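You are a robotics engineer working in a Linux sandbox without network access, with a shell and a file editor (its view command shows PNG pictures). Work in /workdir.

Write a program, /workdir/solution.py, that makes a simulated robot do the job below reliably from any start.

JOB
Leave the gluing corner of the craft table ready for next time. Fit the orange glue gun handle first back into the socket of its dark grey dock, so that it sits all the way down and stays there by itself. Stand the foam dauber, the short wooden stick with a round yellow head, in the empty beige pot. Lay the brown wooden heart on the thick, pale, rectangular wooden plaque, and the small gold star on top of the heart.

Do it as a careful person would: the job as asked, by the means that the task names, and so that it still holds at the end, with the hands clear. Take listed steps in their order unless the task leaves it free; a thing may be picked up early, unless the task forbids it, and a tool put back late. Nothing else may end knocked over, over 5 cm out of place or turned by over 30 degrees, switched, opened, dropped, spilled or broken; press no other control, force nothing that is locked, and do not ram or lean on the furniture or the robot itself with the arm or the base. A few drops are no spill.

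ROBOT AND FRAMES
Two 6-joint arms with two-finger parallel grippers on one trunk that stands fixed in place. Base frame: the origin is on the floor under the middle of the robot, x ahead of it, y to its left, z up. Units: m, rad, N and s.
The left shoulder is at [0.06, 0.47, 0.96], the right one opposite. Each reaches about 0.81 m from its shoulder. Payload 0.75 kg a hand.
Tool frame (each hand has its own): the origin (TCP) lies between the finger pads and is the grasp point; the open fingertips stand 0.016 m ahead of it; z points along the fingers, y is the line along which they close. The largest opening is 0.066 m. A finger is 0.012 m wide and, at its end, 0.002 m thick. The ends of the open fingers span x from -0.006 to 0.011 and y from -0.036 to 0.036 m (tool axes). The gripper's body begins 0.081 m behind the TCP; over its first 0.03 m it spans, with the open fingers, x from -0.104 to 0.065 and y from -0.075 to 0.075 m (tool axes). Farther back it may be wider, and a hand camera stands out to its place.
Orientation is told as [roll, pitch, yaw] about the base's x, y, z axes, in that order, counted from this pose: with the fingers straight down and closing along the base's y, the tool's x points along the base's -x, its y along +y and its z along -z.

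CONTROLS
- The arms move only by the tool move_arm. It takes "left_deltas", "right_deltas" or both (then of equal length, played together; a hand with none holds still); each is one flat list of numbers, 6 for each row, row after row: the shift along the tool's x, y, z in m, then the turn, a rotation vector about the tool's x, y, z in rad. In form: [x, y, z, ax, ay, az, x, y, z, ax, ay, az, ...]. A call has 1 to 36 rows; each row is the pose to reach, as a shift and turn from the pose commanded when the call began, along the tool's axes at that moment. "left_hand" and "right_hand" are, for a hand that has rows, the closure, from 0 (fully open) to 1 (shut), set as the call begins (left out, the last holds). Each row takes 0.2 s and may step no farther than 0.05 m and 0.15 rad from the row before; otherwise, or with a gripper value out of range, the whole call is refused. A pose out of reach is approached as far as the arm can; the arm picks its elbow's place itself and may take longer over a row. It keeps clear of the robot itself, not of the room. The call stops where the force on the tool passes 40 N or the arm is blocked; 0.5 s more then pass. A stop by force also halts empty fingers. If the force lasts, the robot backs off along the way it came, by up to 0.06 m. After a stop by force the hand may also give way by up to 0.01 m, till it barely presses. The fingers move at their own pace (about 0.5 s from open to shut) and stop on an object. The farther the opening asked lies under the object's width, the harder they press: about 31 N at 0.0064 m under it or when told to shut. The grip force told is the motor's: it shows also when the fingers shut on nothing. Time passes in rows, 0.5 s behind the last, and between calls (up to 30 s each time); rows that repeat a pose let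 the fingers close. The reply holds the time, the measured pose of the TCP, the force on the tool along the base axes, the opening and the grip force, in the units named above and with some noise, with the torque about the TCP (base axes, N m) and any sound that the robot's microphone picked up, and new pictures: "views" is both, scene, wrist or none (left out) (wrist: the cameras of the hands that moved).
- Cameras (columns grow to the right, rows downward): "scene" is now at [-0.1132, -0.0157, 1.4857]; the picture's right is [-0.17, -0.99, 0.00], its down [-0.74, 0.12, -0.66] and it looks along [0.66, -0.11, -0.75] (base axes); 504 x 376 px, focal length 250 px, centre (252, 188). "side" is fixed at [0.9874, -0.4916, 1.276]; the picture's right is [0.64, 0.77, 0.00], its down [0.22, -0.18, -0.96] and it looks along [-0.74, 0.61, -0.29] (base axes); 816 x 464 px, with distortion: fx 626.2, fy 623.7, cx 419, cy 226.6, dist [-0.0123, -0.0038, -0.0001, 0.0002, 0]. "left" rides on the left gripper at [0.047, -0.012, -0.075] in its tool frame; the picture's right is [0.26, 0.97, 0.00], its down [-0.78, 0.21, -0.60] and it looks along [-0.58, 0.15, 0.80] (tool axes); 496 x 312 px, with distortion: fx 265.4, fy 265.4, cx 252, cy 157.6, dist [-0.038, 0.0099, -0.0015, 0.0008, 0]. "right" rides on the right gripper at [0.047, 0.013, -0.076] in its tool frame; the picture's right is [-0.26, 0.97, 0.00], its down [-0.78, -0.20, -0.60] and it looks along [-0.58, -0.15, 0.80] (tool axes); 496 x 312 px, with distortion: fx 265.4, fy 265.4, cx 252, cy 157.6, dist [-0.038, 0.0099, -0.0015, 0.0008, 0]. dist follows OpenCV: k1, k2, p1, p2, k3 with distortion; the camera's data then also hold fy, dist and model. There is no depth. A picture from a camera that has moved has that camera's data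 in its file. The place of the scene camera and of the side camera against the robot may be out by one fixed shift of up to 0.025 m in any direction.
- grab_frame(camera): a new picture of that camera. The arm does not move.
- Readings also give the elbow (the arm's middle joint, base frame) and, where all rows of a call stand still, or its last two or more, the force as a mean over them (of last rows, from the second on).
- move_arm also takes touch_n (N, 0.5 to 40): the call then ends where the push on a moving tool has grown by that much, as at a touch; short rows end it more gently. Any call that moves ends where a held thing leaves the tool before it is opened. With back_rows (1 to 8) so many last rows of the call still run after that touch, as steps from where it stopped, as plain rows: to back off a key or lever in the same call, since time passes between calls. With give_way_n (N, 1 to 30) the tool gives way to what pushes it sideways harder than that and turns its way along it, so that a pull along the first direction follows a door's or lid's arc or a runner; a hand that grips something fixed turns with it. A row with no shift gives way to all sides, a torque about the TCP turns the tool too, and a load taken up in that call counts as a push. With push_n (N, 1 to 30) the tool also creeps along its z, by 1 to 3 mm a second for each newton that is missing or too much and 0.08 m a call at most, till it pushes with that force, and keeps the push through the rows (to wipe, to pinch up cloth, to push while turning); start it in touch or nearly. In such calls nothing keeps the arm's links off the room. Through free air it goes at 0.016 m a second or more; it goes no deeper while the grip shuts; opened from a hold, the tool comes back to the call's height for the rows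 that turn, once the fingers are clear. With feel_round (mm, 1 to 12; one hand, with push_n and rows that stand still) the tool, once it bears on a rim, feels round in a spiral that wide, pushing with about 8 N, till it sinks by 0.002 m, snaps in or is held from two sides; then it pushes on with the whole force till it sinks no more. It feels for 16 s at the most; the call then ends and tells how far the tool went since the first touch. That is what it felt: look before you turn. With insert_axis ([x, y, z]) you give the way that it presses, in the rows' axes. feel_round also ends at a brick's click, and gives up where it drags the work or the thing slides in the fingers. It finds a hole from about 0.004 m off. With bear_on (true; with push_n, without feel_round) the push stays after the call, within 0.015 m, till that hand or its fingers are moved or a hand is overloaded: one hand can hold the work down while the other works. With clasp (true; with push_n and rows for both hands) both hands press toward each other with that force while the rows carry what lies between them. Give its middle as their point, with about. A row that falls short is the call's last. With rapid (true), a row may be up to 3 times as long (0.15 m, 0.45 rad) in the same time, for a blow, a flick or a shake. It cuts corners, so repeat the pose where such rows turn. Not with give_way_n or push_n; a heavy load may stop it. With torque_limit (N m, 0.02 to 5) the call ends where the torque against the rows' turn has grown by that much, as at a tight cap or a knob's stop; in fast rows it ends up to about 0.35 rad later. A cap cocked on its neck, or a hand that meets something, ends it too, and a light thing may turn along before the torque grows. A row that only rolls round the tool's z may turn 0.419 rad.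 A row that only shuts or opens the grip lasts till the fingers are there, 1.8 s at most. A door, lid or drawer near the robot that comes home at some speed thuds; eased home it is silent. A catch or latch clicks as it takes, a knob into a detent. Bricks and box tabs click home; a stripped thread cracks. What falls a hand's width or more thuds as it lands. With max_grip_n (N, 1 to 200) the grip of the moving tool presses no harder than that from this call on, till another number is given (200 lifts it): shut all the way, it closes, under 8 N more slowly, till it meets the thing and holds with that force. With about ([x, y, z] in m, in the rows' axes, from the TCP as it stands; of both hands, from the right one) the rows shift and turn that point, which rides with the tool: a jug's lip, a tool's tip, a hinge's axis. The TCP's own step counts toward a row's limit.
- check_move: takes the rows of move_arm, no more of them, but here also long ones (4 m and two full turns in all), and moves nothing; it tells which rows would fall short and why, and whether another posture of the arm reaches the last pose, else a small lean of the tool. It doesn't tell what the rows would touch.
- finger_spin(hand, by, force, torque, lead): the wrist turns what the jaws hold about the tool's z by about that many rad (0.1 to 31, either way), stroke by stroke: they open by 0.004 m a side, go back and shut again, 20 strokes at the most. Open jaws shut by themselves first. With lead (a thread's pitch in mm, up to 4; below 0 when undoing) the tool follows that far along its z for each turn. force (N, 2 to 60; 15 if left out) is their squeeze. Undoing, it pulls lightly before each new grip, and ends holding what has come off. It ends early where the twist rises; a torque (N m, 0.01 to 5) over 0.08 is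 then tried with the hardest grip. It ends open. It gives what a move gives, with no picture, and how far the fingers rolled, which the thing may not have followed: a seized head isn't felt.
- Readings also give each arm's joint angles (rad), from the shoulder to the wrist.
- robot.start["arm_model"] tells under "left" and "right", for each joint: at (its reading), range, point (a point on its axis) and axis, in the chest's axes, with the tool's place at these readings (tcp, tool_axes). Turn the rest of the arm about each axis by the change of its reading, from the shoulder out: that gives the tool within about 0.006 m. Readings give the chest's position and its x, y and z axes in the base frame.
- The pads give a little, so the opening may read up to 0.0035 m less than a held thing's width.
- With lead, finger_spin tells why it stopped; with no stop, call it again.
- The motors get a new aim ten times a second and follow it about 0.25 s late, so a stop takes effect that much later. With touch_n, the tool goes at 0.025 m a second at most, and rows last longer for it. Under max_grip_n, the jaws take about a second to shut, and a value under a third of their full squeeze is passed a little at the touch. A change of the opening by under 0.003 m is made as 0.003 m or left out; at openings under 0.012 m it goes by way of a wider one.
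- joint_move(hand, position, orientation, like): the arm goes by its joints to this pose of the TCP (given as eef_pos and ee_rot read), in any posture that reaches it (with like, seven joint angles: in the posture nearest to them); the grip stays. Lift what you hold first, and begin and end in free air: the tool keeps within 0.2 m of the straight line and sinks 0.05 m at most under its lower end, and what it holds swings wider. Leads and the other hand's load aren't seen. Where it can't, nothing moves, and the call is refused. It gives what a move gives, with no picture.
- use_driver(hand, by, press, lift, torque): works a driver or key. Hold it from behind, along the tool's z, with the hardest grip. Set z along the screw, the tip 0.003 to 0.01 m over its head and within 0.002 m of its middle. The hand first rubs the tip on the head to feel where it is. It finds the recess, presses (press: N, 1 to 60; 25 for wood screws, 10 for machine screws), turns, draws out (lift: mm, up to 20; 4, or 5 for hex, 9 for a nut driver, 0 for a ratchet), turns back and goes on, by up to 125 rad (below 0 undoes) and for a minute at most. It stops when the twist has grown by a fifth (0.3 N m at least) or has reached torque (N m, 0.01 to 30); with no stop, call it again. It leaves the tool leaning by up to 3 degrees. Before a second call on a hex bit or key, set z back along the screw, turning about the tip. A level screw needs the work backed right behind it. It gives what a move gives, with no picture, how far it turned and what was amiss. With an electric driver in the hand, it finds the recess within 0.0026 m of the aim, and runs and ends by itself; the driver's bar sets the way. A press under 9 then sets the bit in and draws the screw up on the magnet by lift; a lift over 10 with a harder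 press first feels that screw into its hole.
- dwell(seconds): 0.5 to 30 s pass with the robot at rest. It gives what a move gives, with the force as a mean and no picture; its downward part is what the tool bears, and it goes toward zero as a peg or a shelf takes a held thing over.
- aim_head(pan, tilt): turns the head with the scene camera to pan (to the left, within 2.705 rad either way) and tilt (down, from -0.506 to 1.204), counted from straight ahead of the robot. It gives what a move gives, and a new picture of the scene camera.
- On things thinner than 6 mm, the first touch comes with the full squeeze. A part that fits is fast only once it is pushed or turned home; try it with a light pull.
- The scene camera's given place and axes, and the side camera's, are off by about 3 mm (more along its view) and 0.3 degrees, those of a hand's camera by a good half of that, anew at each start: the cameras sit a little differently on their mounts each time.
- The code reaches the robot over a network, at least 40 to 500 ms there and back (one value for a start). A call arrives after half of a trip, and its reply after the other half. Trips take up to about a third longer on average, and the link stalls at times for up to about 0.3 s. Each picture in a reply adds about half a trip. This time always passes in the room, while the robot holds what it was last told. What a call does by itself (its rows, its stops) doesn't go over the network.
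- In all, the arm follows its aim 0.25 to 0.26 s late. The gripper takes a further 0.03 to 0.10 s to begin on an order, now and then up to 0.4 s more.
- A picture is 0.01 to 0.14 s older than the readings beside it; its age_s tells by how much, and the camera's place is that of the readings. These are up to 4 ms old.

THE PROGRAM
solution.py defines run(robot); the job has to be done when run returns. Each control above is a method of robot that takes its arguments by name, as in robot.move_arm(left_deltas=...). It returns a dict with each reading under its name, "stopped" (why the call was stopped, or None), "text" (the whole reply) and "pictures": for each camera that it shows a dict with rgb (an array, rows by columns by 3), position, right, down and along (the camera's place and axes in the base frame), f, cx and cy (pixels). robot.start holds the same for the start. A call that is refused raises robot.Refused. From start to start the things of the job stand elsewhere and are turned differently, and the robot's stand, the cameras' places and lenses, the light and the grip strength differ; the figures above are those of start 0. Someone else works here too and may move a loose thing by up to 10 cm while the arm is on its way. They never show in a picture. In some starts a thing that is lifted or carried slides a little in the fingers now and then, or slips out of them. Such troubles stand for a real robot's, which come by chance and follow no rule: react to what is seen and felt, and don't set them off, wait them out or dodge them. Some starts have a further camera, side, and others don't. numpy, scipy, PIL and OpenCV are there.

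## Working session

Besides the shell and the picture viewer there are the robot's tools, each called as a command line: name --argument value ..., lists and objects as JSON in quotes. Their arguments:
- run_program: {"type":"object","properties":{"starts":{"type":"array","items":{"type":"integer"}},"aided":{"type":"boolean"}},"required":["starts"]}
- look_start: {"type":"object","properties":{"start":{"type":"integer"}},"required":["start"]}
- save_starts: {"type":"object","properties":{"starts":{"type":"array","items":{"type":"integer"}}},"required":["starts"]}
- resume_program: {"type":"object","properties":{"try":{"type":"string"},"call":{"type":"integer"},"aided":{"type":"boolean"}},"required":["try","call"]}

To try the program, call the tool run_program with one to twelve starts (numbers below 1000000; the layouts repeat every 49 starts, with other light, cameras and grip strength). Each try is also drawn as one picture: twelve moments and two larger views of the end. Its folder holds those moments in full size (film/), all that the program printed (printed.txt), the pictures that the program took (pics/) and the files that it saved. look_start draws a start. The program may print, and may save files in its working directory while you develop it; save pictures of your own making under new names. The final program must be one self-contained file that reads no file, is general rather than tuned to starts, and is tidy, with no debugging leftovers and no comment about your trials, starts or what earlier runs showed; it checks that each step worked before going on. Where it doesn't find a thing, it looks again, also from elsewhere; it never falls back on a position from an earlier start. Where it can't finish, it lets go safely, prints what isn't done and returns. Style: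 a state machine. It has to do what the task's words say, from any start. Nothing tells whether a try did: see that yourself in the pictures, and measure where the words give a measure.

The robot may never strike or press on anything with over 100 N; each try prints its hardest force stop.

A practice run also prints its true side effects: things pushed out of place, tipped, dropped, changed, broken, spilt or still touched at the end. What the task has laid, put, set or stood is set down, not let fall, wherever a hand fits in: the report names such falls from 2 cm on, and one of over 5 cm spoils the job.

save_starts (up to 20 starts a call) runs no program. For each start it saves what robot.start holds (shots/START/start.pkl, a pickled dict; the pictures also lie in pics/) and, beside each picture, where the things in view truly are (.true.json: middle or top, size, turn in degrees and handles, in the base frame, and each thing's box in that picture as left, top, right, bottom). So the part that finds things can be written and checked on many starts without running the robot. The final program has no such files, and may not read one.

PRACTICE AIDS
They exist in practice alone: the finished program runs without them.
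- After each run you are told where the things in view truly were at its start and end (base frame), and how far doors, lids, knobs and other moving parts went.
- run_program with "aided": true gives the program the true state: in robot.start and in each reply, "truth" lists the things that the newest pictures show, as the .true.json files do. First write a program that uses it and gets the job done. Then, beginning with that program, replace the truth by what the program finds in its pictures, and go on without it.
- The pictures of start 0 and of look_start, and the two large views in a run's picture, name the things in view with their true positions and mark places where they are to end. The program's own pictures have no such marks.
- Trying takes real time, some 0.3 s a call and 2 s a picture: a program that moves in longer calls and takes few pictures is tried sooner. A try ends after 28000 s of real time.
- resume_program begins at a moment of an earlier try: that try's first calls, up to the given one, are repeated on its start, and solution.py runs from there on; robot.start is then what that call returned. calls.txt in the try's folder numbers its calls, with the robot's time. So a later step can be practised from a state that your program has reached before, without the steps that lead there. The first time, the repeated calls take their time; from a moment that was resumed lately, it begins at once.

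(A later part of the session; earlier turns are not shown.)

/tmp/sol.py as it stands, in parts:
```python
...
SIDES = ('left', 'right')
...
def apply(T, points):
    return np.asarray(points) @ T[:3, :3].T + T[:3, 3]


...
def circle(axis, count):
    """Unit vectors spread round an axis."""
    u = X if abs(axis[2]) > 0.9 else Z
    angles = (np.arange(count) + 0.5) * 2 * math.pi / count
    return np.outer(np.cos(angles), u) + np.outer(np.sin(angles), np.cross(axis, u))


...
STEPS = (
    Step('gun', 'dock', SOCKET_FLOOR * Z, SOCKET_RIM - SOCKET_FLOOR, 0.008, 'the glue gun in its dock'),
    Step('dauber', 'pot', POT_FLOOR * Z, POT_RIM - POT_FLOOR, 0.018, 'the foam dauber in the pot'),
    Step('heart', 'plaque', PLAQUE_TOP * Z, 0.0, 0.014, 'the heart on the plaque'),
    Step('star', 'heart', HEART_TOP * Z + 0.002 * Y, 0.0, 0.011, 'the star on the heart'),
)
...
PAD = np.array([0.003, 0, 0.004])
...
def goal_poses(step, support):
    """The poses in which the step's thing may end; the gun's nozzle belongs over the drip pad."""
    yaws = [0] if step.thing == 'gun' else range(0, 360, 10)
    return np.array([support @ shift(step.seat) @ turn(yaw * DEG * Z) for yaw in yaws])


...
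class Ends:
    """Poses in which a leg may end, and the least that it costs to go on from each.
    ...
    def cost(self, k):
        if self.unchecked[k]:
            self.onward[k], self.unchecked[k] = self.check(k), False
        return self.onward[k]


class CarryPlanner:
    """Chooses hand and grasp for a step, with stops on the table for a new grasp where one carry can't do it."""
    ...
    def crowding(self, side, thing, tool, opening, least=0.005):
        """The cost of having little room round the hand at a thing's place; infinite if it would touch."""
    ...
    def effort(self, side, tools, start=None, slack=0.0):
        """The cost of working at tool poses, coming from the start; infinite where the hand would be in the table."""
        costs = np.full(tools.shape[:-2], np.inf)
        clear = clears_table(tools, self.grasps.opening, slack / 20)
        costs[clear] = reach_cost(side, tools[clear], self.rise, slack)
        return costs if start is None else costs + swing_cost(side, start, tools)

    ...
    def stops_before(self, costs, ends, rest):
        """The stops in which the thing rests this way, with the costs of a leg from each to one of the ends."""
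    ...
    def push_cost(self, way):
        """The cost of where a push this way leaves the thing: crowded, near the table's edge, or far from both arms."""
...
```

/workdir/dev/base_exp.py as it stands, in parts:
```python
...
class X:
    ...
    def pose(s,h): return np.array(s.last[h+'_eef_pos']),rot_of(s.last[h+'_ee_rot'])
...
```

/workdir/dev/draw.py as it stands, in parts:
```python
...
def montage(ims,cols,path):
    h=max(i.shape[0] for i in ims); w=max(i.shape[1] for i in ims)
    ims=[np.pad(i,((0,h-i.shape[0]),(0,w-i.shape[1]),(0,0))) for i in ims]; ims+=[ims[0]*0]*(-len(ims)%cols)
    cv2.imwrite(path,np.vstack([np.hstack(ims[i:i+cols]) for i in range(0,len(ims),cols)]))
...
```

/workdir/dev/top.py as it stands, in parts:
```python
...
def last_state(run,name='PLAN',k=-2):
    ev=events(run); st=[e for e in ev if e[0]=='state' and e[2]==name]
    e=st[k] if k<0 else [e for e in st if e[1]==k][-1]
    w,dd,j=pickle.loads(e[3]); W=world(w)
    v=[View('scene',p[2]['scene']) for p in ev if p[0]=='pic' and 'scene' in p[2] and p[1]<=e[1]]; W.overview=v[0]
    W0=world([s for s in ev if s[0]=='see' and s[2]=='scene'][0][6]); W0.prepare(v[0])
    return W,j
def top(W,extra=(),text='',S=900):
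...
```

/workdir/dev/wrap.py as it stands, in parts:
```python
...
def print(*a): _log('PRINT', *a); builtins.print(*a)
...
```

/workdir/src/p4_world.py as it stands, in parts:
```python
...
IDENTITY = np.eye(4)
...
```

View /tmp/v.png

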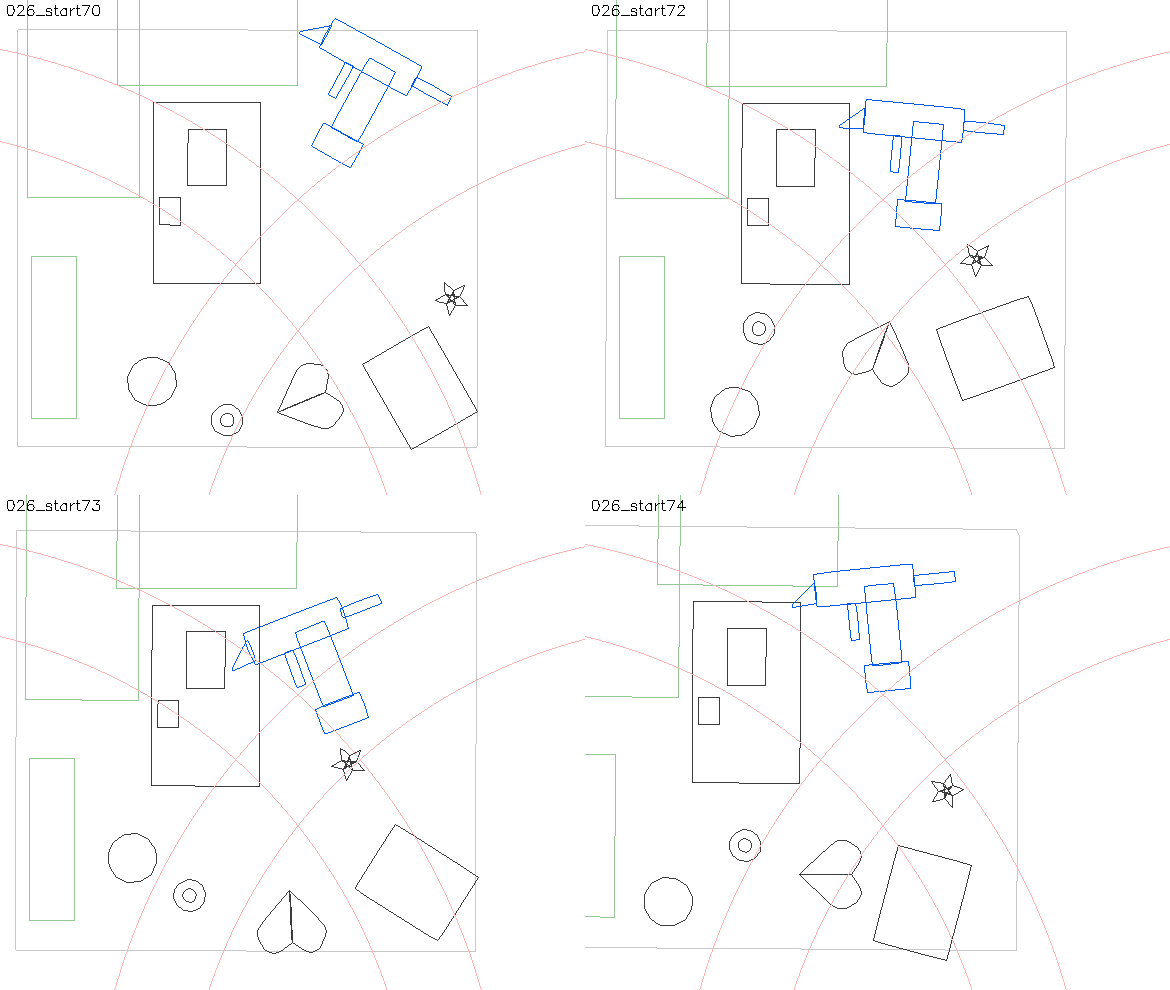

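```bash
cd /workdir; sed -n 1,215p src/p1_geometry.py
```

```text
"""Tidies the gluing corner: gun into its dock, dauber into its pot, heart on the plaque, star on the heart.

The things are found by matching their known shapes to the edges and colours in the pictures.
One Kalman filter holds their poses together with the errors of the arms and cameras.
A state machine (class Job) takes the steps in order and checks each by touch and by sight.
"""
import copy
import enum
import itertools
import math
from collections import Counter, namedtuple

import cv2
import numpy as np
from numpy.linalg import inv, norm
from scipy.spatial import ConvexHull, cKDTree
from scipy.spatial.transform import Rotation

# ---------------------------------------------------------------------------------- geometry

X, Y, Z = np.eye(3)
DEG = math.pi / 180
TABLE = 0.86                                # height of the craft table
WORK_AREA = ((0.24, -0.38), (0.76, 0.38))   # the part of it that lies before the robot
SIDES = ('left', 'right')
OTHER = {'left': 'right', 'right': 'left'}


def unit(v):
    return v / np.maximum(norm(v, axis=-1, keepdims=True), 1e-12)


def turn(vector):
    """The pose that turns by a rotation vector."""
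    T = np.eye(4)
    T[:3, :3] = cv2.Rodrigues(np.array(vector, float))[0]
    return T


def shift(vector):
    T = np.eye(4)
    T[:3, 3] = vector
    return T


def apply(T, points):
    return np.asarray(points) @ T[:3, :3].T + T[:3, 3]


def nudge(T, step):
    """T shifted by step[:3] and turned about its own origin by step[3:], in its parent's axes."""
    out = turn(step[3:]) @ T
    out[:3, 3] = T[:3, 3] + step[:3]
    return out


def difference(A, B):
    """The step that nudges pose B into pose A."""
    R = A[:3, :3] @ B[:3, :3].T
    axis = np.array([R[2, 1] - R[1, 2], R[0, 2] - R[2, 0], R[1, 0] - R[0, 1]]) / 2
    sine = norm(axis)
    angle = math.atan2(sine, (np.trace(R) - 1) / 2)
    return np.concatenate([A[:3, 3] - B[:3, 3], axis * angle / max(sine, 1e-12)])


def is_near(A, B, distance, angle):
    step = difference(A, B)
    return norm(step[:3]) < distance and norm(step[3:]) < angle


def cheaper(*options):
    """Of several pairs of cost and choice, the first with the lowest cost."""
    return min(options, key=lambda option: option[0])


def grid(low, high, step):
    """Points at height zero that cover a rectangle."""
    xs, ys = (np.arange(a, b + 1e-9, step) for a, b in zip(low, high))
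    return np.array([(x, y, 0.0) for x in xs for y in ys])


def corners(low, high):
    return np.array(list(itertools.product(*zip(low, high))), float)


def circle(axis, count):
    """Unit vectors spread round an axis."""
    u = X if abs(axis[2]) > 0.9 else Z
    angles = (np.arange(count) + 0.5) * 2 * math.pi / count
    return np.outer(np.cos(angles), u) + np.outer(np.sin(angles), np.cross(axis, u))


class Solids:
    """A union of convex bodies, each given by its corners."""

    def __init__(self, bodies, spacing=0.008):
        planes = [np.unique(ConvexHull(body).equations.round(7), axis=0) for body in bodies]
        self.first = np.cumsum([0] + [len(p) for p in planes[:-1]])
        self.normals, self.offsets = np.hsplit(np.concatenate(planes), [3])
        self.frames = [self._frame(body, p, spacing) for body, p in zip(bodies, planes)]
        self.points = np.concatenate(self.frames)
        self.corners = np.concatenate(bodies)

    @staticmethod
    def _frame(body, planes, spacing):
        """Points along the edges of one body."""
        on_plane = np.abs(body @ planes[:, :3].T + planes[:, 3]) < 1e-6
        points = [body]
        for i, j in itertools.combinations(range(len(body)), 2):
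            if (on_plane[i] & on_plane[j]).sum() >= 2:
                points.append(np.linspace(body[i], body[j], int(norm(body[i] - body[j]) / spacing) + 2)[1:-1])
        return np.concatenate(points)

    def gaps(self, points):
        """How far each of the points stays outside, at least; negative inside."""
        return np.maximum.reduceat(self.normals @ points.T + self.offsets, self.first).min(0)

    def gap(self, points):
        return self.gaps(points).min() if len(points) else 1.0

    def hides(self, eye, points, margin=-0.0008):
        """Which of the points lie behind a body, grown by the margin, as seen from the eye."""
        length = norm(eye - points, axis=1)
        rate = self.normals @ unit(eye - points).T
        cut = -(self.normals @ points.T + self.offsets - margin) / np.where(abs(rate) < 1e-9, 1e-9, rate)
        enter = np.maximum.reduceat(np.where(rate <= -1e-9, cut, 0.002), self.first)
        leave = np.minimum.reduceat(np.where(rate > -1e-9, cut, length), self.first)
        return (np.maximum(enter, 0.002) < leave).any(0)


# ---------------------------------------------------------------------------------- the arms

SHOULDER = {'left': np.array([0.06, 0.47, 0.96]), 'right': np.array([0.06, -0.47, 0.96])}
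UPPER_ARM, FOREARM, HAND = np.array([0.0595, 0, 0.3]), 0.3, 0.1997
FINGERS_DOWN = turn(math.pi * Y)
OPEN = 0.066
PARKED = np.array([0, -0.28, 1.40, 0, 2.02, 0])
JOINT_LIMITS = np.array([(-1.9, -1.0, 0.74, -2.2, 0.40, -2.78), (1.9, 1.08, 2.40, 2.2, 2.03, 2.78)])
JOINT_COMFORT = np.array([(-1.6, -0.7, 1.12, -1.9, 0.70, -2.48), (1.6, 0.78, 2.10, 1.9, 1.73, 2.48)])
STRETCHED = 0.95   # with the elbow straighter than this, the joints' friction alone may read as a force stop

UPPER_ARM_BODY = Solids([corners((-0.035, -0.045, 0.05), (0.035, 0.045, 0.3)),
                         corners((-0.035, -0.05, 0.26), (0.09, 0.05, 0.335))], 0.03)
FOREARM_BODY = Solids([corners((-0.03, -0.045, -0.03), (0.03, 0.045, 0.19)),
                       corners((-0.035, -0.04, 0.19), (0.035, 0.04, 0.325))], 0.03)
HAND_BODY = Solids([corners((-0.030, -0.076, -0.098), (0.036, 0.076, -0.068)),
                    corners((-0.106, -0.030, -0.137), (-0.030, 0.030, -0.086)),
                    corners((0.036, -0.027, -0.097), (0.067, 0.027, -0.068)),
                    corners((-0.036, -0.036, -0.225), (0.036, 0.036, -0.098))], 0.015)
FINGER_TIP = np.array([(0.0083, 0, 0.016), (-0.0017, 0, 0.016)])
FINGER_ROOT = np.array([(0.0244, 0, -0.042), (-0.0225, 0, -0.042)])
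FINGER_FACE = np.vstack([np.linspace(*FINGER_TIP, 20), *np.linspace(FINGER_TIP, FINGER_ROOT, 60)])
FINGER_BODY = Solids([np.vstack([FINGER_TIP, FINGER_TIP + 0.0025 * Y, FINGER_ROOT + 0.0058 * Y,
                                 [(0.0198, 0.0272, -0.042), (-0.0170, 0.0272, -0.042)]]),
                      corners((-0.026, 0.0058, -0.070), (0.026, 0.028, -0.042)),
                      corners((0.026, 0.0058, -0.070), (0.034, 0.022, -0.052))], 0.004)


def link_poses(side, q):
    """The poses of upper arm, forearm and tool at the joint angles q."""
    upper = shift(SHOULDER[side]) @ turn(q[0] * Z) @ turn(q[1] * Y)
    fore = upper @ shift(UPPER_ARM) @ turn(q[2] * Y)
    tool = fore @ shift(FOREARM * Z) @ turn(q[3] * Z) @ turn(q[4] * Y) @ turn(q[5] * Z) @ shift(HAND * Z)
    return upper, fore, tool


def tool_pose(side, q):
    return link_poses(side, q)[2]


def joint_angles(side, T):
    """The joint angles, elbow up, for one tool pose or an array of them."""
    wrist = T[..., :3, 3] - HAND * T[..., :3, 2] - SHOULDER[side]
    upper, offset = norm(UPPER_ARM), math.atan2(UPPER_ARM[0], UPPER_ARM[2])
    bend = np.arccos(np.clip(((wrist ** 2).sum(-1) - upper ** 2 - FOREARM ** 2) / (2 * upper * FOREARM), -1, 1))
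    waist = np.arctan2(wrist[..., 1], wrist[..., 0])
    lean = (np.arctan2(norm(wrist[..., :2], axis=-1), wrist[..., 2])
            - np.arctan2(FOREARM * np.sin(bend), upper + FOREARM * np.cos(bend)))
    cw, sw, cp, sp = (f(a)[..., None] for a in (waist, lean + bend) for f in (np.cos, np.sin))
    ahead, across = cw * T[..., 0, :3] + sw * T[..., 1, :3], cw * T[..., 1, :3] - sw * T[..., 0, :3]
    below, along = cp * ahead - sp * T[..., 2, :3], sp * ahead + cp * T[..., 2, :3]
    return np.stack([waist, lean - offset, bend + offset, np.arctan2(across[..., 2], below[..., 2]),
                     np.arccos(np.clip(along[..., 2], -1, 1)), np.arctan2(along[..., 1], -along[..., 0])], -1)


def strain(side, T, slack=0.0):
    """The cost of tool poses for the arm; infinite near the limits of its joints, less so with slack (rad)."""
    q = joint_angles(side, T)
    inside = ((q >= JOINT_LIMITS[0] - slack) & (q <= JOINT_LIMITS[1] + slack)).all(-1)
    outside_comfort = (q - np.clip(q, *JOINT_COMFORT)) / 0.3
    stretch = np.maximum(STRETCHED - q[..., 2], 0) / 0.07
    return np.where(inside, outside_comfort ** 2 @ [1, 1, 1.5, 1, 1, 1] + stretch ** 2, np.inf)


def upward(q):
    """The direction of up in the tool's axes, for an array of joint angles."""
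    pitch = q[..., 1] + q[..., 2]
    xy = -np.sin(pitch) * np.exp(-1j * q[..., 3])
    zx = (np.cos(pitch) + 1j * xy.real) * np.exp(-1j * q[..., 4])
    xy = (zx.imag + 1j * xy.imag) * np.exp(-1j * q[..., 5])
    return np.stack([xy.real, xy.imag, zx.real], -1)


def finger_poses(tool, opening):
    """The poses of both fingers; the second is the mirror image of the first."""
    return [tool @ np.diag([1, sign, 1, 1]) @ shift(opening / 2 * Y) for sign in (1, -1)]


def arm_parts(side, q, opening):
    """Pairs of body and pose that make up an arm, the fingers last."""
    upper, fore, tool = link_poses(side, q)
    return [(UPPER_ARM_BODY, upper), (FOREARM_BODY, fore), (HAND_BODY, tool),
            *((FINGER_BODY, T) for T in finger_poses(tool, opening))]
```

```bash
cd /workdir; cat src/p2_shapes.py
```

```text
# ---------------------------------------------------------------------------------- the things

# Ranges of log brightness, log red/green and log green/blue, each against the table's colour.
# Further sets of ranges are for the look of a surface that mirrors the light or lies in shadow.
PALE = ((-0.25, 0.20), (-0.06, 0.10), (-0.10, 0.14))
BLACK, GREY = ((-2.50, -0.75), (-0.25, 0.35), (-0.45, 0.20)), ((-1.50, -0.12), (-0.22, 0.14), (-0.45, 0.02))
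ORANGE = [((-0.85, 0.15), (0.16, 0.95), (0.14, 0.90)), ((0.05, 0.30), (0.08, 0.20), (0.14, 0.40))]
COLOURS = {
    'orange': ORANGE,
    'copper': [*ORANGE, ((-1.30, -0.10), (0.25, 0.95), (0.28, 1.00))],
    'gold': [((-0.90, 0.25), (-0.10, 0.60), (0.23, 1.40)), ((0.12, 0.30), (-0.20, -0.05), (-0.25, -0.05)),
             ((-1.70, -0.90), (0.00, 0.50), (0.50, 1.40))],
    'dark': [BLACK, GREY],
    'black': [BLACK],
    'grey': [GREY],
    'yellow': [((-0.80, 0.20), (-0.10, 0.40), (0.33, 1.40))],
    'beige': [((-0.90, 0.10), (0.02, 0.45), (0.05, 0.58))],
    'shade': [((-2.20, -0.35), (0.02, 0.45), (-0.08, 0.45))],
    'brown': [((-0.95, -0.08), (0.15, 0.65), (-0.08, 0.30))],
    'plain': [((-1.60, 0.30), (-0.25, 0.65), (-0.45, 0.16))],
    'pale': [PALE],
    'pine': [PALE, ((-0.30, -0.05), (0.02, 0.20), (0.04, 0.27)), ((-0.70, -0.25), (0.10, 0.30), (0.05, 0.30))],
}
SMOOTH, CREASE, TUBE = range(3)


class Shape:
    """A thing's bodies, sample points on its edges, and spots of known colour.

    An edge sample has a direction, the normals of the two faces that meet there and a radius of rounding.
    """

    def __init__(self, symmetry=1):
        self.symmetry = symmetry
        self.rests = [np.eye(4)]   # the ways in which it can be set down
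        self.props = []            # and further ways in which it may end up after a fall
        self._bodies, self._edges, self._spots = [], [], []

    def line(self, a, b, normal1, normal2, count, radius=0.0, kind=CREASE):
        for u in (np.arange(count) + 0.5) / max(count, 1):
            self._edges.append(np.r_[a + (b - a) * u, unit(b - a), normal1, normal2, radius, kind])

    def ring(self, centre, axis, size, count, radius=0.0, kind=SMOOTH, facing=1):
        for out in circle(axis, count):
            self._edges.append(np.r_[centre + (size - radius) * out - radius * axis, np.cross(axis, out),
                                     axis, facing * out, radius, kind])

    def box(self, low, high, counts=(0, 0, 0), radius=0.0, kind=SMOOTH):
        low, high = np.array(low), np.array(high)
        self._bodies.append(corners(low + 0.2 * radius, high - 0.2 * radius))
        half = np.diag((high - low) / 2 - radius)
        for k, a, b in itertools.product(range(3), (-1, 1), (-1, 1)):
            u, v = a * half[k - 1], b * half[k - 2]
            middle = (low + high) / 2 + u + v
            self.line(middle - half[k], middle + half[k], unit(u), unit(v), counts[k], radius, kind)

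    def rod(self, a, b, size, count=0, rim=(0, 0), radius=0.001):
        a, b = np.array(a), np.array(b)
        axis = unit(b - a)
        self._bodies.append(np.vstack([end + size * circle(axis, 12) for end in (a, b)]))
        for sign, end, samples in zip((-1, 1), (a, b), rim):
            self.line(a, b, sign * axis, 0 * axis, count, size, TUBE)
            self.ring(end, sign * axis, size, samples, radius)

    def cone(self, ends, sizes, count):
        """A cone whose ends are square to the x axis."""
        base, tip = (end + size * circle(X, 12) for end, size in zip(np.array(ends), sizes))
        faces = unit(np.cross(np.roll(base, -1, 0) - base, tip - base))
        self._bodies.append(np.vstack([base, tip]))
        for k in range(12):
            self.line(base[k], tip[k], faces[k - 1], faces[k], count, kind=SMOOTH)

    def outline(self, points, top, spacing, bottom=None):
        """The upper, and maybe the lower, edges of a wall that runs anticlockwise through the points."""
        for a, b in zip(points, np.roll(points, -1, 0)):
            out, count = np.cross(unit(b - a), Z), math.ceil(norm(b - a) / spacing)
            self.line(a + top * Z, b + top * Z, Z, out, count)
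            if bottom is not None:
                self.line(a + bottom * Z, b + bottom * Z, -Z, out, count, kind=SMOOTH)

    def slab(self, points, top):
        self._bodies.append(np.vstack([points, points + top * Z]))

    def spots(self, colour, points, depth=0.0):
        """Points that show in this colour; they lie up to depth under the surface."""
        self._spots += [np.r_[point, depth, list(COLOURS).index(colour)] for point in points]

    def finish(self):
        edges, spots = np.array(self._edges), np.array(self._spots)
        self.point, self.along, self.normal1, self.normal2 = np.hsplit(edges[:, :12], 4)
        self.radius, self.kind = edges[:, 12], edges[:, 13]
        self.spot, self.spot_depth, self.spot_colour = spots[:, :3], spots[:, 3], spots[:, 4].astype(int)
        self.solids = Solids(self._bodies)
        self.height = self.solids.corners[:, 2].max()
        self.middle = self.solids.points.mean(0)
        self.is_flat = self.height < 0.02
        self.extent = norm(self.solids.points[:, :2], axis=1).max()
        return self

    def contour(self, eye):
        """The points and directions of the edges that face the eye."""
        sight = unit(eye - self.point)
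        a, b = (self.normal1 * sight).sum(1), (self.normal2 * sight).sum(1)
        tube, crease = self.kind == TUBE, (self.kind == CREASE) & (a > 0) & (b > 0)
        between, out = unit(self.normal1 + self.normal2), unit(np.cross(self.along, sight))
        out *= np.sign((np.where(tube[:, None], self.along, out) * between).sum(1))[:, None]
        points = self.point + self.radius[:, None] * np.where(crease[:, None], between, out)
        shown = tube | crease | (a * b < 0)
        return points[shown], self.along[shown]


def rectangle(x0, x1, half_width):
    return np.array([(x0, -half_width, 0), (x1, -half_width, 0), (x1, half_width, 0), (x0, half_width, 0)])


BARREL_HEIGHT, BARREL_RADIUS = 0.1186, 0.0188
SOCKET_FLOOR, SOCKET_RIM = 0.016, 0.042
POT_FLOOR, POT_RIM = 0.004, 0.080
HEART_TOP, PLAQUE_TOP, STAR_TOP = 0.010, 0.014, 0.004
TRIGGER = np.linspace((0.0315, 0, 0.060), (0.0315, 0, 0.095), 8)
HALF_HEART = np.array([(0, -34.4, 0), (35.9, 4.2, 0), (37.4, 8, 0), (38.3, 12.5, 0), (37.6, 16.8, 0), (30.6, 29.6, 0),
                       (26.2, 33.1, 0), (21, 34.6, 0), (15.5, 33.3, 0), (0, 23, 0)]) / 1000


def gun_shape():
    """Origin under the middle of the foot, x toward the nozzle."""
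    shape, z = Shape(), BARREL_HEIGHT
    shape.box((-0.025, -0.015, 0), (0.025, 0.015, 0.030), (8, 6, 4), 0.003)
    shape.box((-0.0186, -0.0128, 0.028), (0.0168, 0.0128, z), (0, 0, 12), 0.007)
    shape.rod((-0.0398, 0, z), (0.0703, 0, z), BARREL_RADIUS, 16, (24, 24), 0.003)
    shape.box((0.027, -0.006, 0.060), (0.036, 0.006, 0.100))
    shape.cone([(0.0703, 0, z - 0.0025), (0.0971, 0, z - 0.0147)], (0.0122, 0.0013), 8)
    shape.rod((-0.085, 0, z), (-0.040, 0, z), 0.0055)
    on_axis = np.linspace((-0.03, 0, z), (0.06, 0, z), 12)
    shape.spots('orange', on_axis + 0.011 * np.tile(circle(X, 4), (3, 1)), 0.035)
    shape.spots('orange', [(0, 0, h) for h in np.linspace(0.045, 0.09, 4)], 0.03)
    shape.spots('dark', [(x, y, 0.015) for x in (-0.017, 0, 0.017) for y in (-0.007, 0.007)], 0.025)
    shape.spots('copper', np.linspace((0.077, 0, z - 0.0055), (0.085, 0, z - 0.009), 3), 0.016)
    shape.rests += [shift(0.015 * Z) @ turn(sign * 88 * DEG * X) for sign in (1, -1)]
    shape.props += [turn(tilt * DEG * Y) @ shift(-edge * X) for tilt, edge in ((55, 0.024), (-62, -0.024))]
    return shape.finish()


def dock_shape():
    """Origin on the table under the middle of the socket, x toward the drip pad."""
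    shape = Shape()
    shape.box((-0.0615, -0.0603, 0), (0.1403, 0.0603, 0.0115), (20, 12, 0), 0.003)
    shape.box((-0.0322, -0.0218, 0.004), (0.0322, 0.0218, SOCKET_RIM), (8, 6, 4), 0.003)
    shape.box((0.045, -0.053, 0.010), (0.075, -0.030, 0.026))
    shape.outline(rectangle(-0.0295, 0.0295, 0.019)[::-1], SOCKET_RIM, 0.007)
    shape.outline(rectangle(0.067, 0.130, 0.030), 0.015, 0.008)
    shape.spots('orange', grid((0.08, -0.018), (0.12, 0.018), 0.018) + 0.015 * Z)
    shape.spots('grey', [(x, y, 0.013) for x in (-0.05, -0.01, 0.03, 0.09, 0.125) for y in (-0.046, 0.046)])
    shape.spots('black', [(x, 0, SOCKET_RIM) for x in (-0.015, 0, 0.015)])
    return shape.finish()


def dauber_shape():
    shape = Shape(symmetry=0)
    shape.rod((0, 0, 0), (0, 0, 0.0214), 0.0177, 4, (24, 24), 0.002)
    shape.rod((0, 0, 0.0214), (0, 0, 0.100), 0.0076, 16, (0, 12))
    shape.spots('yellow', 0.011 * circle(Z, 8) + 0.011 * Z, 0.022)
    shape.spots('beige', [h * Z for h in np.linspace(0.04, 0.094, 6)], 0.025)
    shape.rests.append(shift(0.0203 * Z) @ turn(97.4 * DEG * Y))
    return shape.finish()


def pot_shape():
    shape = Shape(symmetry=0)
    shape.rod((0, 0, 0), (0, 0, POT_RIM), 0.0274, 10, (0, 24))
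    shape.ring(0 * Z, -Z, 0.0259, 24, 0.001)
    shape.ring(POT_RIM * Z, Z, 0.0243, 32, kind=CREASE, facing=-1)
    shape.spots('shade', 0.013 * circle(Z, 6) + POT_RIM * Z)
    shape.spots('beige', np.vstack([0.022 * circle(Z, 8) + h * Z for h in (0.015, 0.035)]), 0.012)
    return shape.finish()


def heart_shape():
    """The y axis points from the tip to the notch."""
    shape = Shape()
    shape.outline(np.vstack([HALF_HEART, HALF_HEART[-2:0:-1] * (-1, 1, 1)]), HEART_TOP, 0.005, bottom=0)
    for half in (HALF_HEART, HALF_HEART * (-1, 1, 1)):
        shape.slab(half, HEART_TOP)
        shape.spots('brown', 0.7 * np.vstack([half[[1, 4, 6]], np.linspace(half[0], half[1], 4)[:3]]) + HEART_TOP * Z)
    return shape.finish()


def plaque_shape():
    shape = Shape(symmetry=2)
    shape.box((-0.0546, -0.0422, 0), (0.0546, 0.0422, PLAQUE_TOP), (16, 12, 0), 0.001, CREASE)
    shape.spots('pine', grid((-0.045, -0.03), (0.045, 0.03), 0.03) + PLAQUE_TOP * Z)
    return shape.finish()


def star_shape():
    """One of the five tips points along y."""
    shape = Shape(symmetry=5)
    angles = np.radians(90 + 36 * np.arange(10))
    points = np.c_[np.cos(angles), np.sin(angles), 0 * angles] * np.tile([0.0192, 0.0087], 5)[:, None]
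    shape.outline(points, STAR_TOP, 0.005, bottom=0)
    for k in range(0, 10, 2):
        shape.slab(np.array([points[k - 1], points[k], points[k + 1], -0.3 * points[k]]), STAR_TOP)
    shape.spots('gold', np.vstack([0.35 * points[::2], 0 * Z]) + STAR_TOP * Z)
    shape.spots('plain', 2.3 * points[1::2] + STAR_TOP * Z)
    return shape.finish()


SHAPES = {'dock': dock_shape(), 'gun': gun_shape(), 'heart': heart_shape(), 'pot': pot_shape(),
          'dauber': dauber_shape(), 'plaque': plaque_shape(), 'star': star_shape()}

# A step puts a thing on a support, with its origin at seat in the support's frame. On its way there it
# passes a rim of that height over the seat, and it counts as done within play of the seat.
Step = namedtuple('Step', 'thing support seat rim play words')
STEPS = (
    Step('gun', 'dock', SOCKET_FLOOR * Z, SOCKET_RIM - SOCKET_FLOOR, 0.008, 'the glue gun in its dock'),
    Step('dauber', 'pot', POT_FLOOR * Z, POT_RIM - POT_FLOOR, 0.018, 'the foam dauber in the pot'),
    Step('heart', 'plaque', PLAQUE_TOP * Z, 0.0, 0.014, 'the heart on the plaque'),
    Step('star', 'heart', HEART_TOP * Z + 0.002 * Y, 0.0, 0.011, 'the star on the heart'),
)
HOVER = 0.022   # how far over the rim a thing arrives
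SUPPORT = {step.thing: step.support for step in STEPS}
CONTAINER = {step.thing: step.support for step in STEPS if step.rim}
# What else than the table a thing may be found on, and how high.
BEARERS = {'gun': [('dock', SOCKET_FLOOR), ('dock', 0.012)],
           'dauber': [('pot', POT_FLOOR), ('dock', 0.012)],
           'heart': [('plaque', PLAQUE_TOP), ('dock', 0.012)],
           'star': [('heart', HEART_TOP), ('plaque', PLAQUE_TOP), ('dock', 0.012)]}

# The table's fittings, in the dock's frame: the corner of its top, the racks with cards and seals,
# and the spaces of the tall tools and of the dock's cord.
TABLE_EDGES = np.array([0.32, 0.30])
CORNER = Solids([corners((-0.14, -0.21, -1), (*TABLE_EDGES, 1))], 1.0)
TABLE_RIMS = [np.linspace((*TABLE_EDGES, 0), (*TABLE_EDGES, 0) - 0.5 * axis, 20) for axis in (X, Y)]
RACKS = [corners((-0.3, -0.2, -0.1), (0.045, -0.075, 0.016)), corners((0.11, -0.195, -0.1), (0.29, -0.145, 0.016))]
FITTINGS = Solids(RACKS + [corners((-0.6, -1.0, -0.1), (0.36, -0.33, 0.25)),
                           corners((-0.5, -0.1, -0.1), (-0.08, 0.1, 0.11))], 1.0)

# ---------------------------------------------------------------------------------- grasps

# Tool poses in a thing's frame, their costs, and the shifts from which the fingers slide in level;
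# the openings to come and to go with; the range of widths that a good hold reads; and the squeeze.
Grasps = namedtuple('Grasps', 'poses costs entries opening release widths force')
PAD = np.array([0.003, 0, 0.004])


def pinch(heading, tilt, flip):
    """The tool pointing down, its tip swung by tilt toward the heading, and maybe turned half round."""
    return turn(heading * Z) @ turn(-tilt * Y) @ FINGERS_DOWN @ turn(flip * math.pi * Z)


def flat_pinch(point, heading, tilt, flip, thickness):
    """A pinch of a flat thing, and how far its fingers reach back and ahead of the point within that thickness.

    The lowest corners of the fingertips are at the height of the point.
    """
    tool = pinch(heading, tilt, flip)
    face = apply(tool, FINGER_FACE)
    lowest = face[:, 2].min()
    along = face[face[:, 2] < lowest + thickness] @ (math.cos(heading), math.sin(heading), 0)
    return shift(point - lowest * Z) @ tool, along.min(), along.max()


def gun_grasps():
    """Across the barrel, the foot or the lower handle, with the closing fingers clear of the parts next to that."""
    foot, handle, _, trigger = (Solids([frame], 1.0) for frame in SHAPES['gun'].solids.frames[:4])

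    def clears(tool, parts, openings, margin):
        faces = np.vstack([apply(T, FINGER_FACE) for opening in openings for T in finger_poses(tool, opening)])
        return all(part.gap(faces) > margin for part in parts)

    rolls = [0] + [sign * roll for roll in (12, 24, 36, 48, 60, 72, 78, 84, 90, 102) for sign in (1, -1)]
    for x, pitch, roll, flip in itertools.product(np.arange(-0.03, 0.061, 0.01), range(-70, 71, 10), rolls, (0, 1)):
        on_barrel = shift((x, 0, BARREL_HEIGHT)) @ turn(roll * DEG * X)
        tool = on_barrel @ pinch(0, pitch * DEG, flip) @ shift(-PAD + 0.002 * Z)
        if clears(tool, (handle, trigger), [2 * BARREL_RADIUS], 0.0):
            yield tool, ((x - 0.01) / 0.03) ** 2 + (pitch / 55) ** 2 + min((roll / 30) ** 2, 3) + 0.3 * flip, 0 * X
    for heading, tilt, flip in itertools.product((90, -90), range(36, 145, 6), (0, 1)):
        tool = pinch(heading * DEG, tilt * DEG, flip) @ shift(-PAD - 0.002 * Z)
        cost = ((tilt - 90) / 45) ** 2 + 0.3 * flip
        for skew in (0, -10, 10, -20, 20):
            yield shift(0.016 * Z) @ turn(skew * DEG * Y) @ tool, cost + 7 + abs(skew) / 8, 0 * X
        for on_handle in (shift((-0.001, 0, height)) @ tool for height in (0.045, 0.048, 0.051)):
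            if clears(on_handle, (foot, trigger), (0.035, 0.06), 0.002):
                yield on_handle, cost + 5, 0 * X


def dauber_grasps():
    """Across the stick near its end; less deep, or nearer the head, for a dauber that lies on the table."""
    for heading, tilt, flip in itertools.product(range(0, 360, 15), range(0, 141, 10), (0, 1)):
        tool, cost = pinch(heading * DEG, tilt * DEG, flip) @ shift(-PAD), min(((tilt - 10) / 35) ** 2, 4) + 0.6 * flip
        if tilt <= 80:
            yield shift(0.088 * Z) @ tool @ shift(-0.002 * Z), cost, 0 * X
        if tilt >= 30:
            yield shift(0.088 * Z) @ tool @ shift(-0.006 * Z), cost + 1, 0 * X
            yield shift(0.055 * Z) @ tool @ shift(-0.005 * Z), cost + 1, 0 * X


def heart_grasps():
    """The heart is as wide as the fingers open. They take the slim wedge between a lobe and the side opposite."""
    for sign, tilt, flip in itertools.product((1, -1), range(-35, 46, 5), (0, 1)):
        heading, middle = (90 + 35 * sign) * DEG, (0.0078 * sign, 0.0039, 0.0015)
        tool, _, ahead = flat_pinch(middle, heading, tilt * DEG, flip, 0.008)
        inward, leftward, _ = turn(heading * Z)[:3, :3].T
        yield (shift(-ahead * inward) @ tool, ((tilt - 10) / 22) ** 2 + 0.5 * flip,
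               -0.022 * inward + 0.002 * sign * leftward)


def star_grasps():
    """Across the star, square to one of its tips, where it is narrowest to the touch."""
    for heading, tilt, flip in itertools.product(range(18, 360, 36), range(-40, 41, 5), (0, 1)):
        tool, back, ahead = flat_pinch(0 * Z, 0, tilt * DEG, flip, 0.003)
        yield turn(heading * DEG * Z) @ shift(-(back + ahead) / 2 * X) @ tool, (tilt / 15) ** 2 + 0.5 * flip, 0 * X


def entry_pose(name, thing, tool):
    """The pose at which the open fingers come down beside a thing, to hold it with the tool at the given pose."""
    grasps, grasp = GRASPS[name], inv(thing) @ tool
    nearest = norm(grasps.poses[:, :3, :3] - grasp[:3, :3], axis=(1, 2)).argmin()
    return shift(thing[:3, :3] @ grasps.entries[nearest]) @ tool


def grasp_set(name, candidates, opening, *rest):
    """Those of the candidates in which the open hand is clear of the thing itself."""
    points = SHAPES[name].solids.points
    kept = [(tool, cost, entry) for tool, cost, entry in candidates
            if HAND_BODY.gap(apply(inv(tool), points)) > 0.007
            and all(FINGER_BODY.gap(apply(inv(T), points - entry)) > 0.0025 for T in finger_poses(tool, opening))]
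    return Grasps(*(np.array(column) for column in zip(*kept)), opening, *rest)


GRASPS = {'gun': grasp_set('gun', gun_grasps(), OPEN, OPEN, (0.028, 0.061), 200),
          'dauber': grasp_set('dauber', dauber_grasps(), 0.058, 0.034, (0.008, 0.020), 200),
          'heart': grasp_set('heart', heart_grasps(), OPEN, OPEN, (0.050, 0.067), 20),
          'star': grasp_set('star', star_grasps(), 0.054, 0.044, (0.022, 0.037), 200)}
```

```bash
cd /workdir/dev; export PYTHONPATH=.:$PYTHONPATH; cat > diag.py <<'EOF'
from top import *
import time
for r in sys.argv[1:]:
    W,j=last_state(r)
    P=CarryPlanner(W,STEPS[0]); G=P.grasps
    print(r,'gun',(P.now[:3,3]*1000).round(), 'zaxis',P.now[:3,2].round(2))
    picks=P.now@G.poses
    kind=np.array(['barrel' if apply(g,PAD[None])[0][2]>0.1 else 'handle' if apply(g,PAD[None])[0][2]>0.04 else 'foot' for g in G.poses])
    for side in SIDES:
        e=P.effort(side,picks)
        for kd in ('barrel','handle','foot'):
            idx=np.flatnonzero((kind==kd)&np.isfinite(e))
            cr=np.array([P.crowding(side,P.now,picks[k],G.opening) for k in idx])
            if len(idx): print('  ',side,kd,'reach',len(idx),'free',np.isfinite(cr).sum(),'best',np.min(e[idx]+cr).round(1), [ (round(e[k],1),round(c,1), int(np.degrees(np.arccos(-picks[k][2,2])))) for k,c in sorted(zip(idx,cr),key=lambda a:e[a[0]]+a[1])[:4]])
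    print('   push costs',[round(P.push_cost(w),1) for w in circle(Z,24)])
EOF
python diag.py 026_start70 026_start72 026_start73 026_start74
```

```text
026_start70 gun [625. -38. 876.] zaxis [ 0.87 -0.49 -0.01]
   push costs [inf, inf, inf, inf, inf, inf, inf, inf, inf, inf, inf, np.float64(38.7), np.float64(35.9), np.float64(33.6), np.float64(33.3), np.float64(35.1), np.float64(36.9), np.float64(39.3), inf, inf, inf, inf, inf, inf]
026_start72 gun [546. -39. 875.] zaxis [ 0.99 -0.1   0.03]
   left foot reach 3 free 0 best inf [(np.float64(9.8), np.float64(inf), 49), (np.float64(11.5), np.float64(inf), 55), (np.float64(1.9), np.float64(inf), 55)]
   right foot reach 16 free 7 best 1.2 [(np.float64(0.9), np.float64(0.3), 37), (np.float64(0.1), np.float64(2.0), 43), (np.float64(0.7), np.float64(2.0), 43), (np.float64(0.4), np.float64(2.9), 37)]
   push costs [inf, inf, inf, inf, inf, inf, inf, inf, inf, np.float64(33.7), np.float64(32.1), np.float64(30.7), np.float64(29.8), np.float64(28.6), np.float64(27.3), np.float64(28.5), np.float64(29.6), np.float64(29.0), np.float64(30.2), np.float64(32.5), inf, inf, inf, inf]
026_start73 gun [544. -56. 880.] zaxis [0.93 0.36 0.03]
   left barrel reach 4 free 0 best inf [(np.float64(9.2), np.float64(inf), 62), (np.float64(4.6), np.float64(inf), 62), (np.float64(1.3), np.float64(inf), 63), (np.float64(6.8), np.float64(inf), 53)]
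   right foot reach 30 free 23 best 0.1 [(np.float64(0.1), np.float64(0.0), 36), (np.float64(0.1), np.float64(0.1), 38), (np.float64(0.2), np.float64(0.0), 33), (np.float64(0.2), np.float64(0.1), 34)]
   push costs [inf, inf, inf, inf, inf, np.float64(36.7), np.float64(35.2), np.float64(34.1), np.float64(33.4), np.float64(33.4), np.float64(33.5), np.float64(32.3), np.float64(31.1), np.float64(30.4), np.float64(30.1), np.float64(30.3), np.float64(30.7), np.float64(31.3), np.float64(32.6), np.float64(34.7), inf, inf, inf, inf]
026_start74 gun [583.  -8. 875.] zaxis [0.99 0.1  0.03]
   left foot reach 1 free 0 best inf [(np.float64(9.8), np.float64(inf), 55)]
   right foot reach 3 free 0 best inf [(np.float64(10.9), np.float64(inf), 49), (np.float64(2.5), np.float64(inf), 49), (np.float64(1.8), np.float64(inf), 55)]
   push costs [inf, inf, inf, inf, inf, inf, np.float64(42.9), np.float64(39.9), np.float64(37.9), np.float64(37.8), np.float64(38.1), np.float64(38.8), np.float64(39.8), np.float64(39.9), np.float64(38.1), np.float64(39.2), np.float64(40.3), np.float64(41.6), np.float64(43.8), inf, inf, inf, inf, inf]
```

```bash
cd /workdir/dev; export PYTHONPATH=.:$PYTHONPATH; grep -n "def bare_spots" -A22 ../src/p4_world.py; grep -n "def table_points" -A14 ../src/p4_world.py; cat > diag2.py <<'EOF'
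from top import *
import time
ims=[]
for r in sys.argv[1:]:
    W,j=last_state(r)
    P=CarryPlanner(W,STEPS[0]); G=P.grasps
    costs={s:G.costs.copy() for s in SIDES}
    ends=Ends(goal_poses(P.step,P.support))
    rest=max(P.shape.rests,key=lambda pose:pose[2,:3]@P.now[2,:3])
    up=P.stops_before(costs,ends,IDENTITY)
    print(r,'upright stops',len(up.poses),'finite',np.isfinite(up.onward).sum())
    lie=P.stops_before(costs,up,rest)
    fin=np.flatnonzero(np.isfinite(lie.onward)); chk=np.array([lie.cost(k) for k in fin])
    print('  lying stops',len(lie.poses),'finite',len(fin),'checked',np.isfinite(chk).sum(), np.sort(chk)[:5].round(1))
    ok=fin[np.isfinite(chk)]
    picks=P.now@G.poses
    for side in SIDES:
        e=P.effort(side,picks); idx=[k for k in np.flatnonzero(np.isfinite(e)) if np.isfinite(P.crowding(side,P.now,picks[k],G.opening))]
        for k in idx[:30]:
            ee=P.effort(side,lie.poses[ok]@G.poses[k]); es=P.effort(side,lie.poses[ok]@G.poses[k],picks[k]); al=P.effort(side,lie.poses@G.poses[k],picks[k])
            print('   ',side,k,'reach',np.isfinite(ee).sum(),'with swing',np.isfinite(es).sum(),'any stop',np.isfinite(al).sum())
    ims.append(top(W,[(P.shape.solids,lie.poses[k],(0,180,255)) for k in ok[::max(1,len(ok)//8)]],r))
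montage(ims,2,'/tmp/v.png')
EOF
python diag2.py 026_start72 026_start73 2>&1 | head -60
```

```text
499:    def bare_spots(self, name):
500-        """Where a thing may be put for a while: where it is, and where the overview shows nothing unknown."""
501-        view, around = self.overview, np.vstack([0.02 * circle(Z, 6), 0.04 * circle(Z, 12)])
502-        places = self.table_points(0.025, 0.04)
503-        bare = view.mean_of(view.colour_maps(), list(COLOURS).index('pale'), around, places)
504-        return [np.r_[self.thing(name)[:2, 3], TABLE], *places[bare > 0.6]]
192:    def table_points(self, step, margin):
193-        """Points on the free part of the table's corner, or all over the work area while the dock is unknown."""
194-        points = grid(*WORK_AREA, step) + TABLE * Z
195-        if 'dock' not in self.known:
196-            return points
197-        local = apply(inv(self.thing('dock')), points)
198-        return points[(CORNER.gaps(local) < -margin) & (FITTINGS.gaps(local) > margin)]
199-
200-    def unhidden(self, view, points, owner=None):
201-        """Which points of a thing, or of the table, show. A held thing is near the camera and gets a margin."""
202-        shown = view.shows(points)
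203-        for name in self.known:
204-            T = inv(self.thing(name))
205-            margin = 0.003 if self.holder.get(name) == view.camera and name != owner else -0.0008
206-            if shown.any():
026_start72 upright stops 644 finite 228
  lying stops 78 finite 22 checked 17 [15.  16.  16.1 16.2 16.4]
    right 2109 reach 0 with swing 0 any stop 2
    right 2112 reach 0 with swing 0 any stop 7
    right 2114 reach 0 with swing 0 any stop 8
    right 2117 reach 0 with swing 0 any stop 2
    right 2119 reach 0 with swing 0 any stop 2
    right 2122 reach 0 with swing 0 any stop 5
    right 2124 reach 0 with swing 0 any stop 6
026_start73 upright stops 970 finite 416
  lying stops 93 finite 30 checked 25 [13.9 14.8 15.1 15.5 15.9]
    right 2092 reach 0 with swing 0 any stop 14
    right 2094 reach 0 with swing 0 any stop 14
    right 2095 reach 0 with swing 0 any stop 7
    right 2100 reach 0 with swing 0 any stop 15
    right 2101 reach 0 with swing 0 any stop 17
    right 2102 reach 0 with swing 0 any stop 14
    right 2103 reach 0 with swing 0 any stop 17
    right 2104 reach 0 with swing 0 any stop 14
    right 2105 reach 0 with swing 0 any stop 7
    right 2106 reach 0 with swing 0 any stop 10
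    right 2108 reach 0 with swing 0 any stop 11
    right 2110 reach 0 with swing 0 any stop 14
    right 2111 reach 0 with swing 0 any stop 15
    right 2112 reach 0 with swing 0 any stop 10
    right 2113 reach 0 with swing 0 any stop 16
    right 2114 reach 0 with swing 0 any stop 10
    right 2115 reach 0 with swing 0 any stop 7
    right 2116 reach 0 with swing 0 any stop 9
    right 2118 reach 0 with swing 0 any stop 11
    right 2120 reach 0 with swing 0 any stop 10
    right 2121 reach 0 with swing 0 any stop 11
    right 2123 reach 0 with swing 0 any stop 15
    right 2133 reach 0 with swing 0 any stop 15
```

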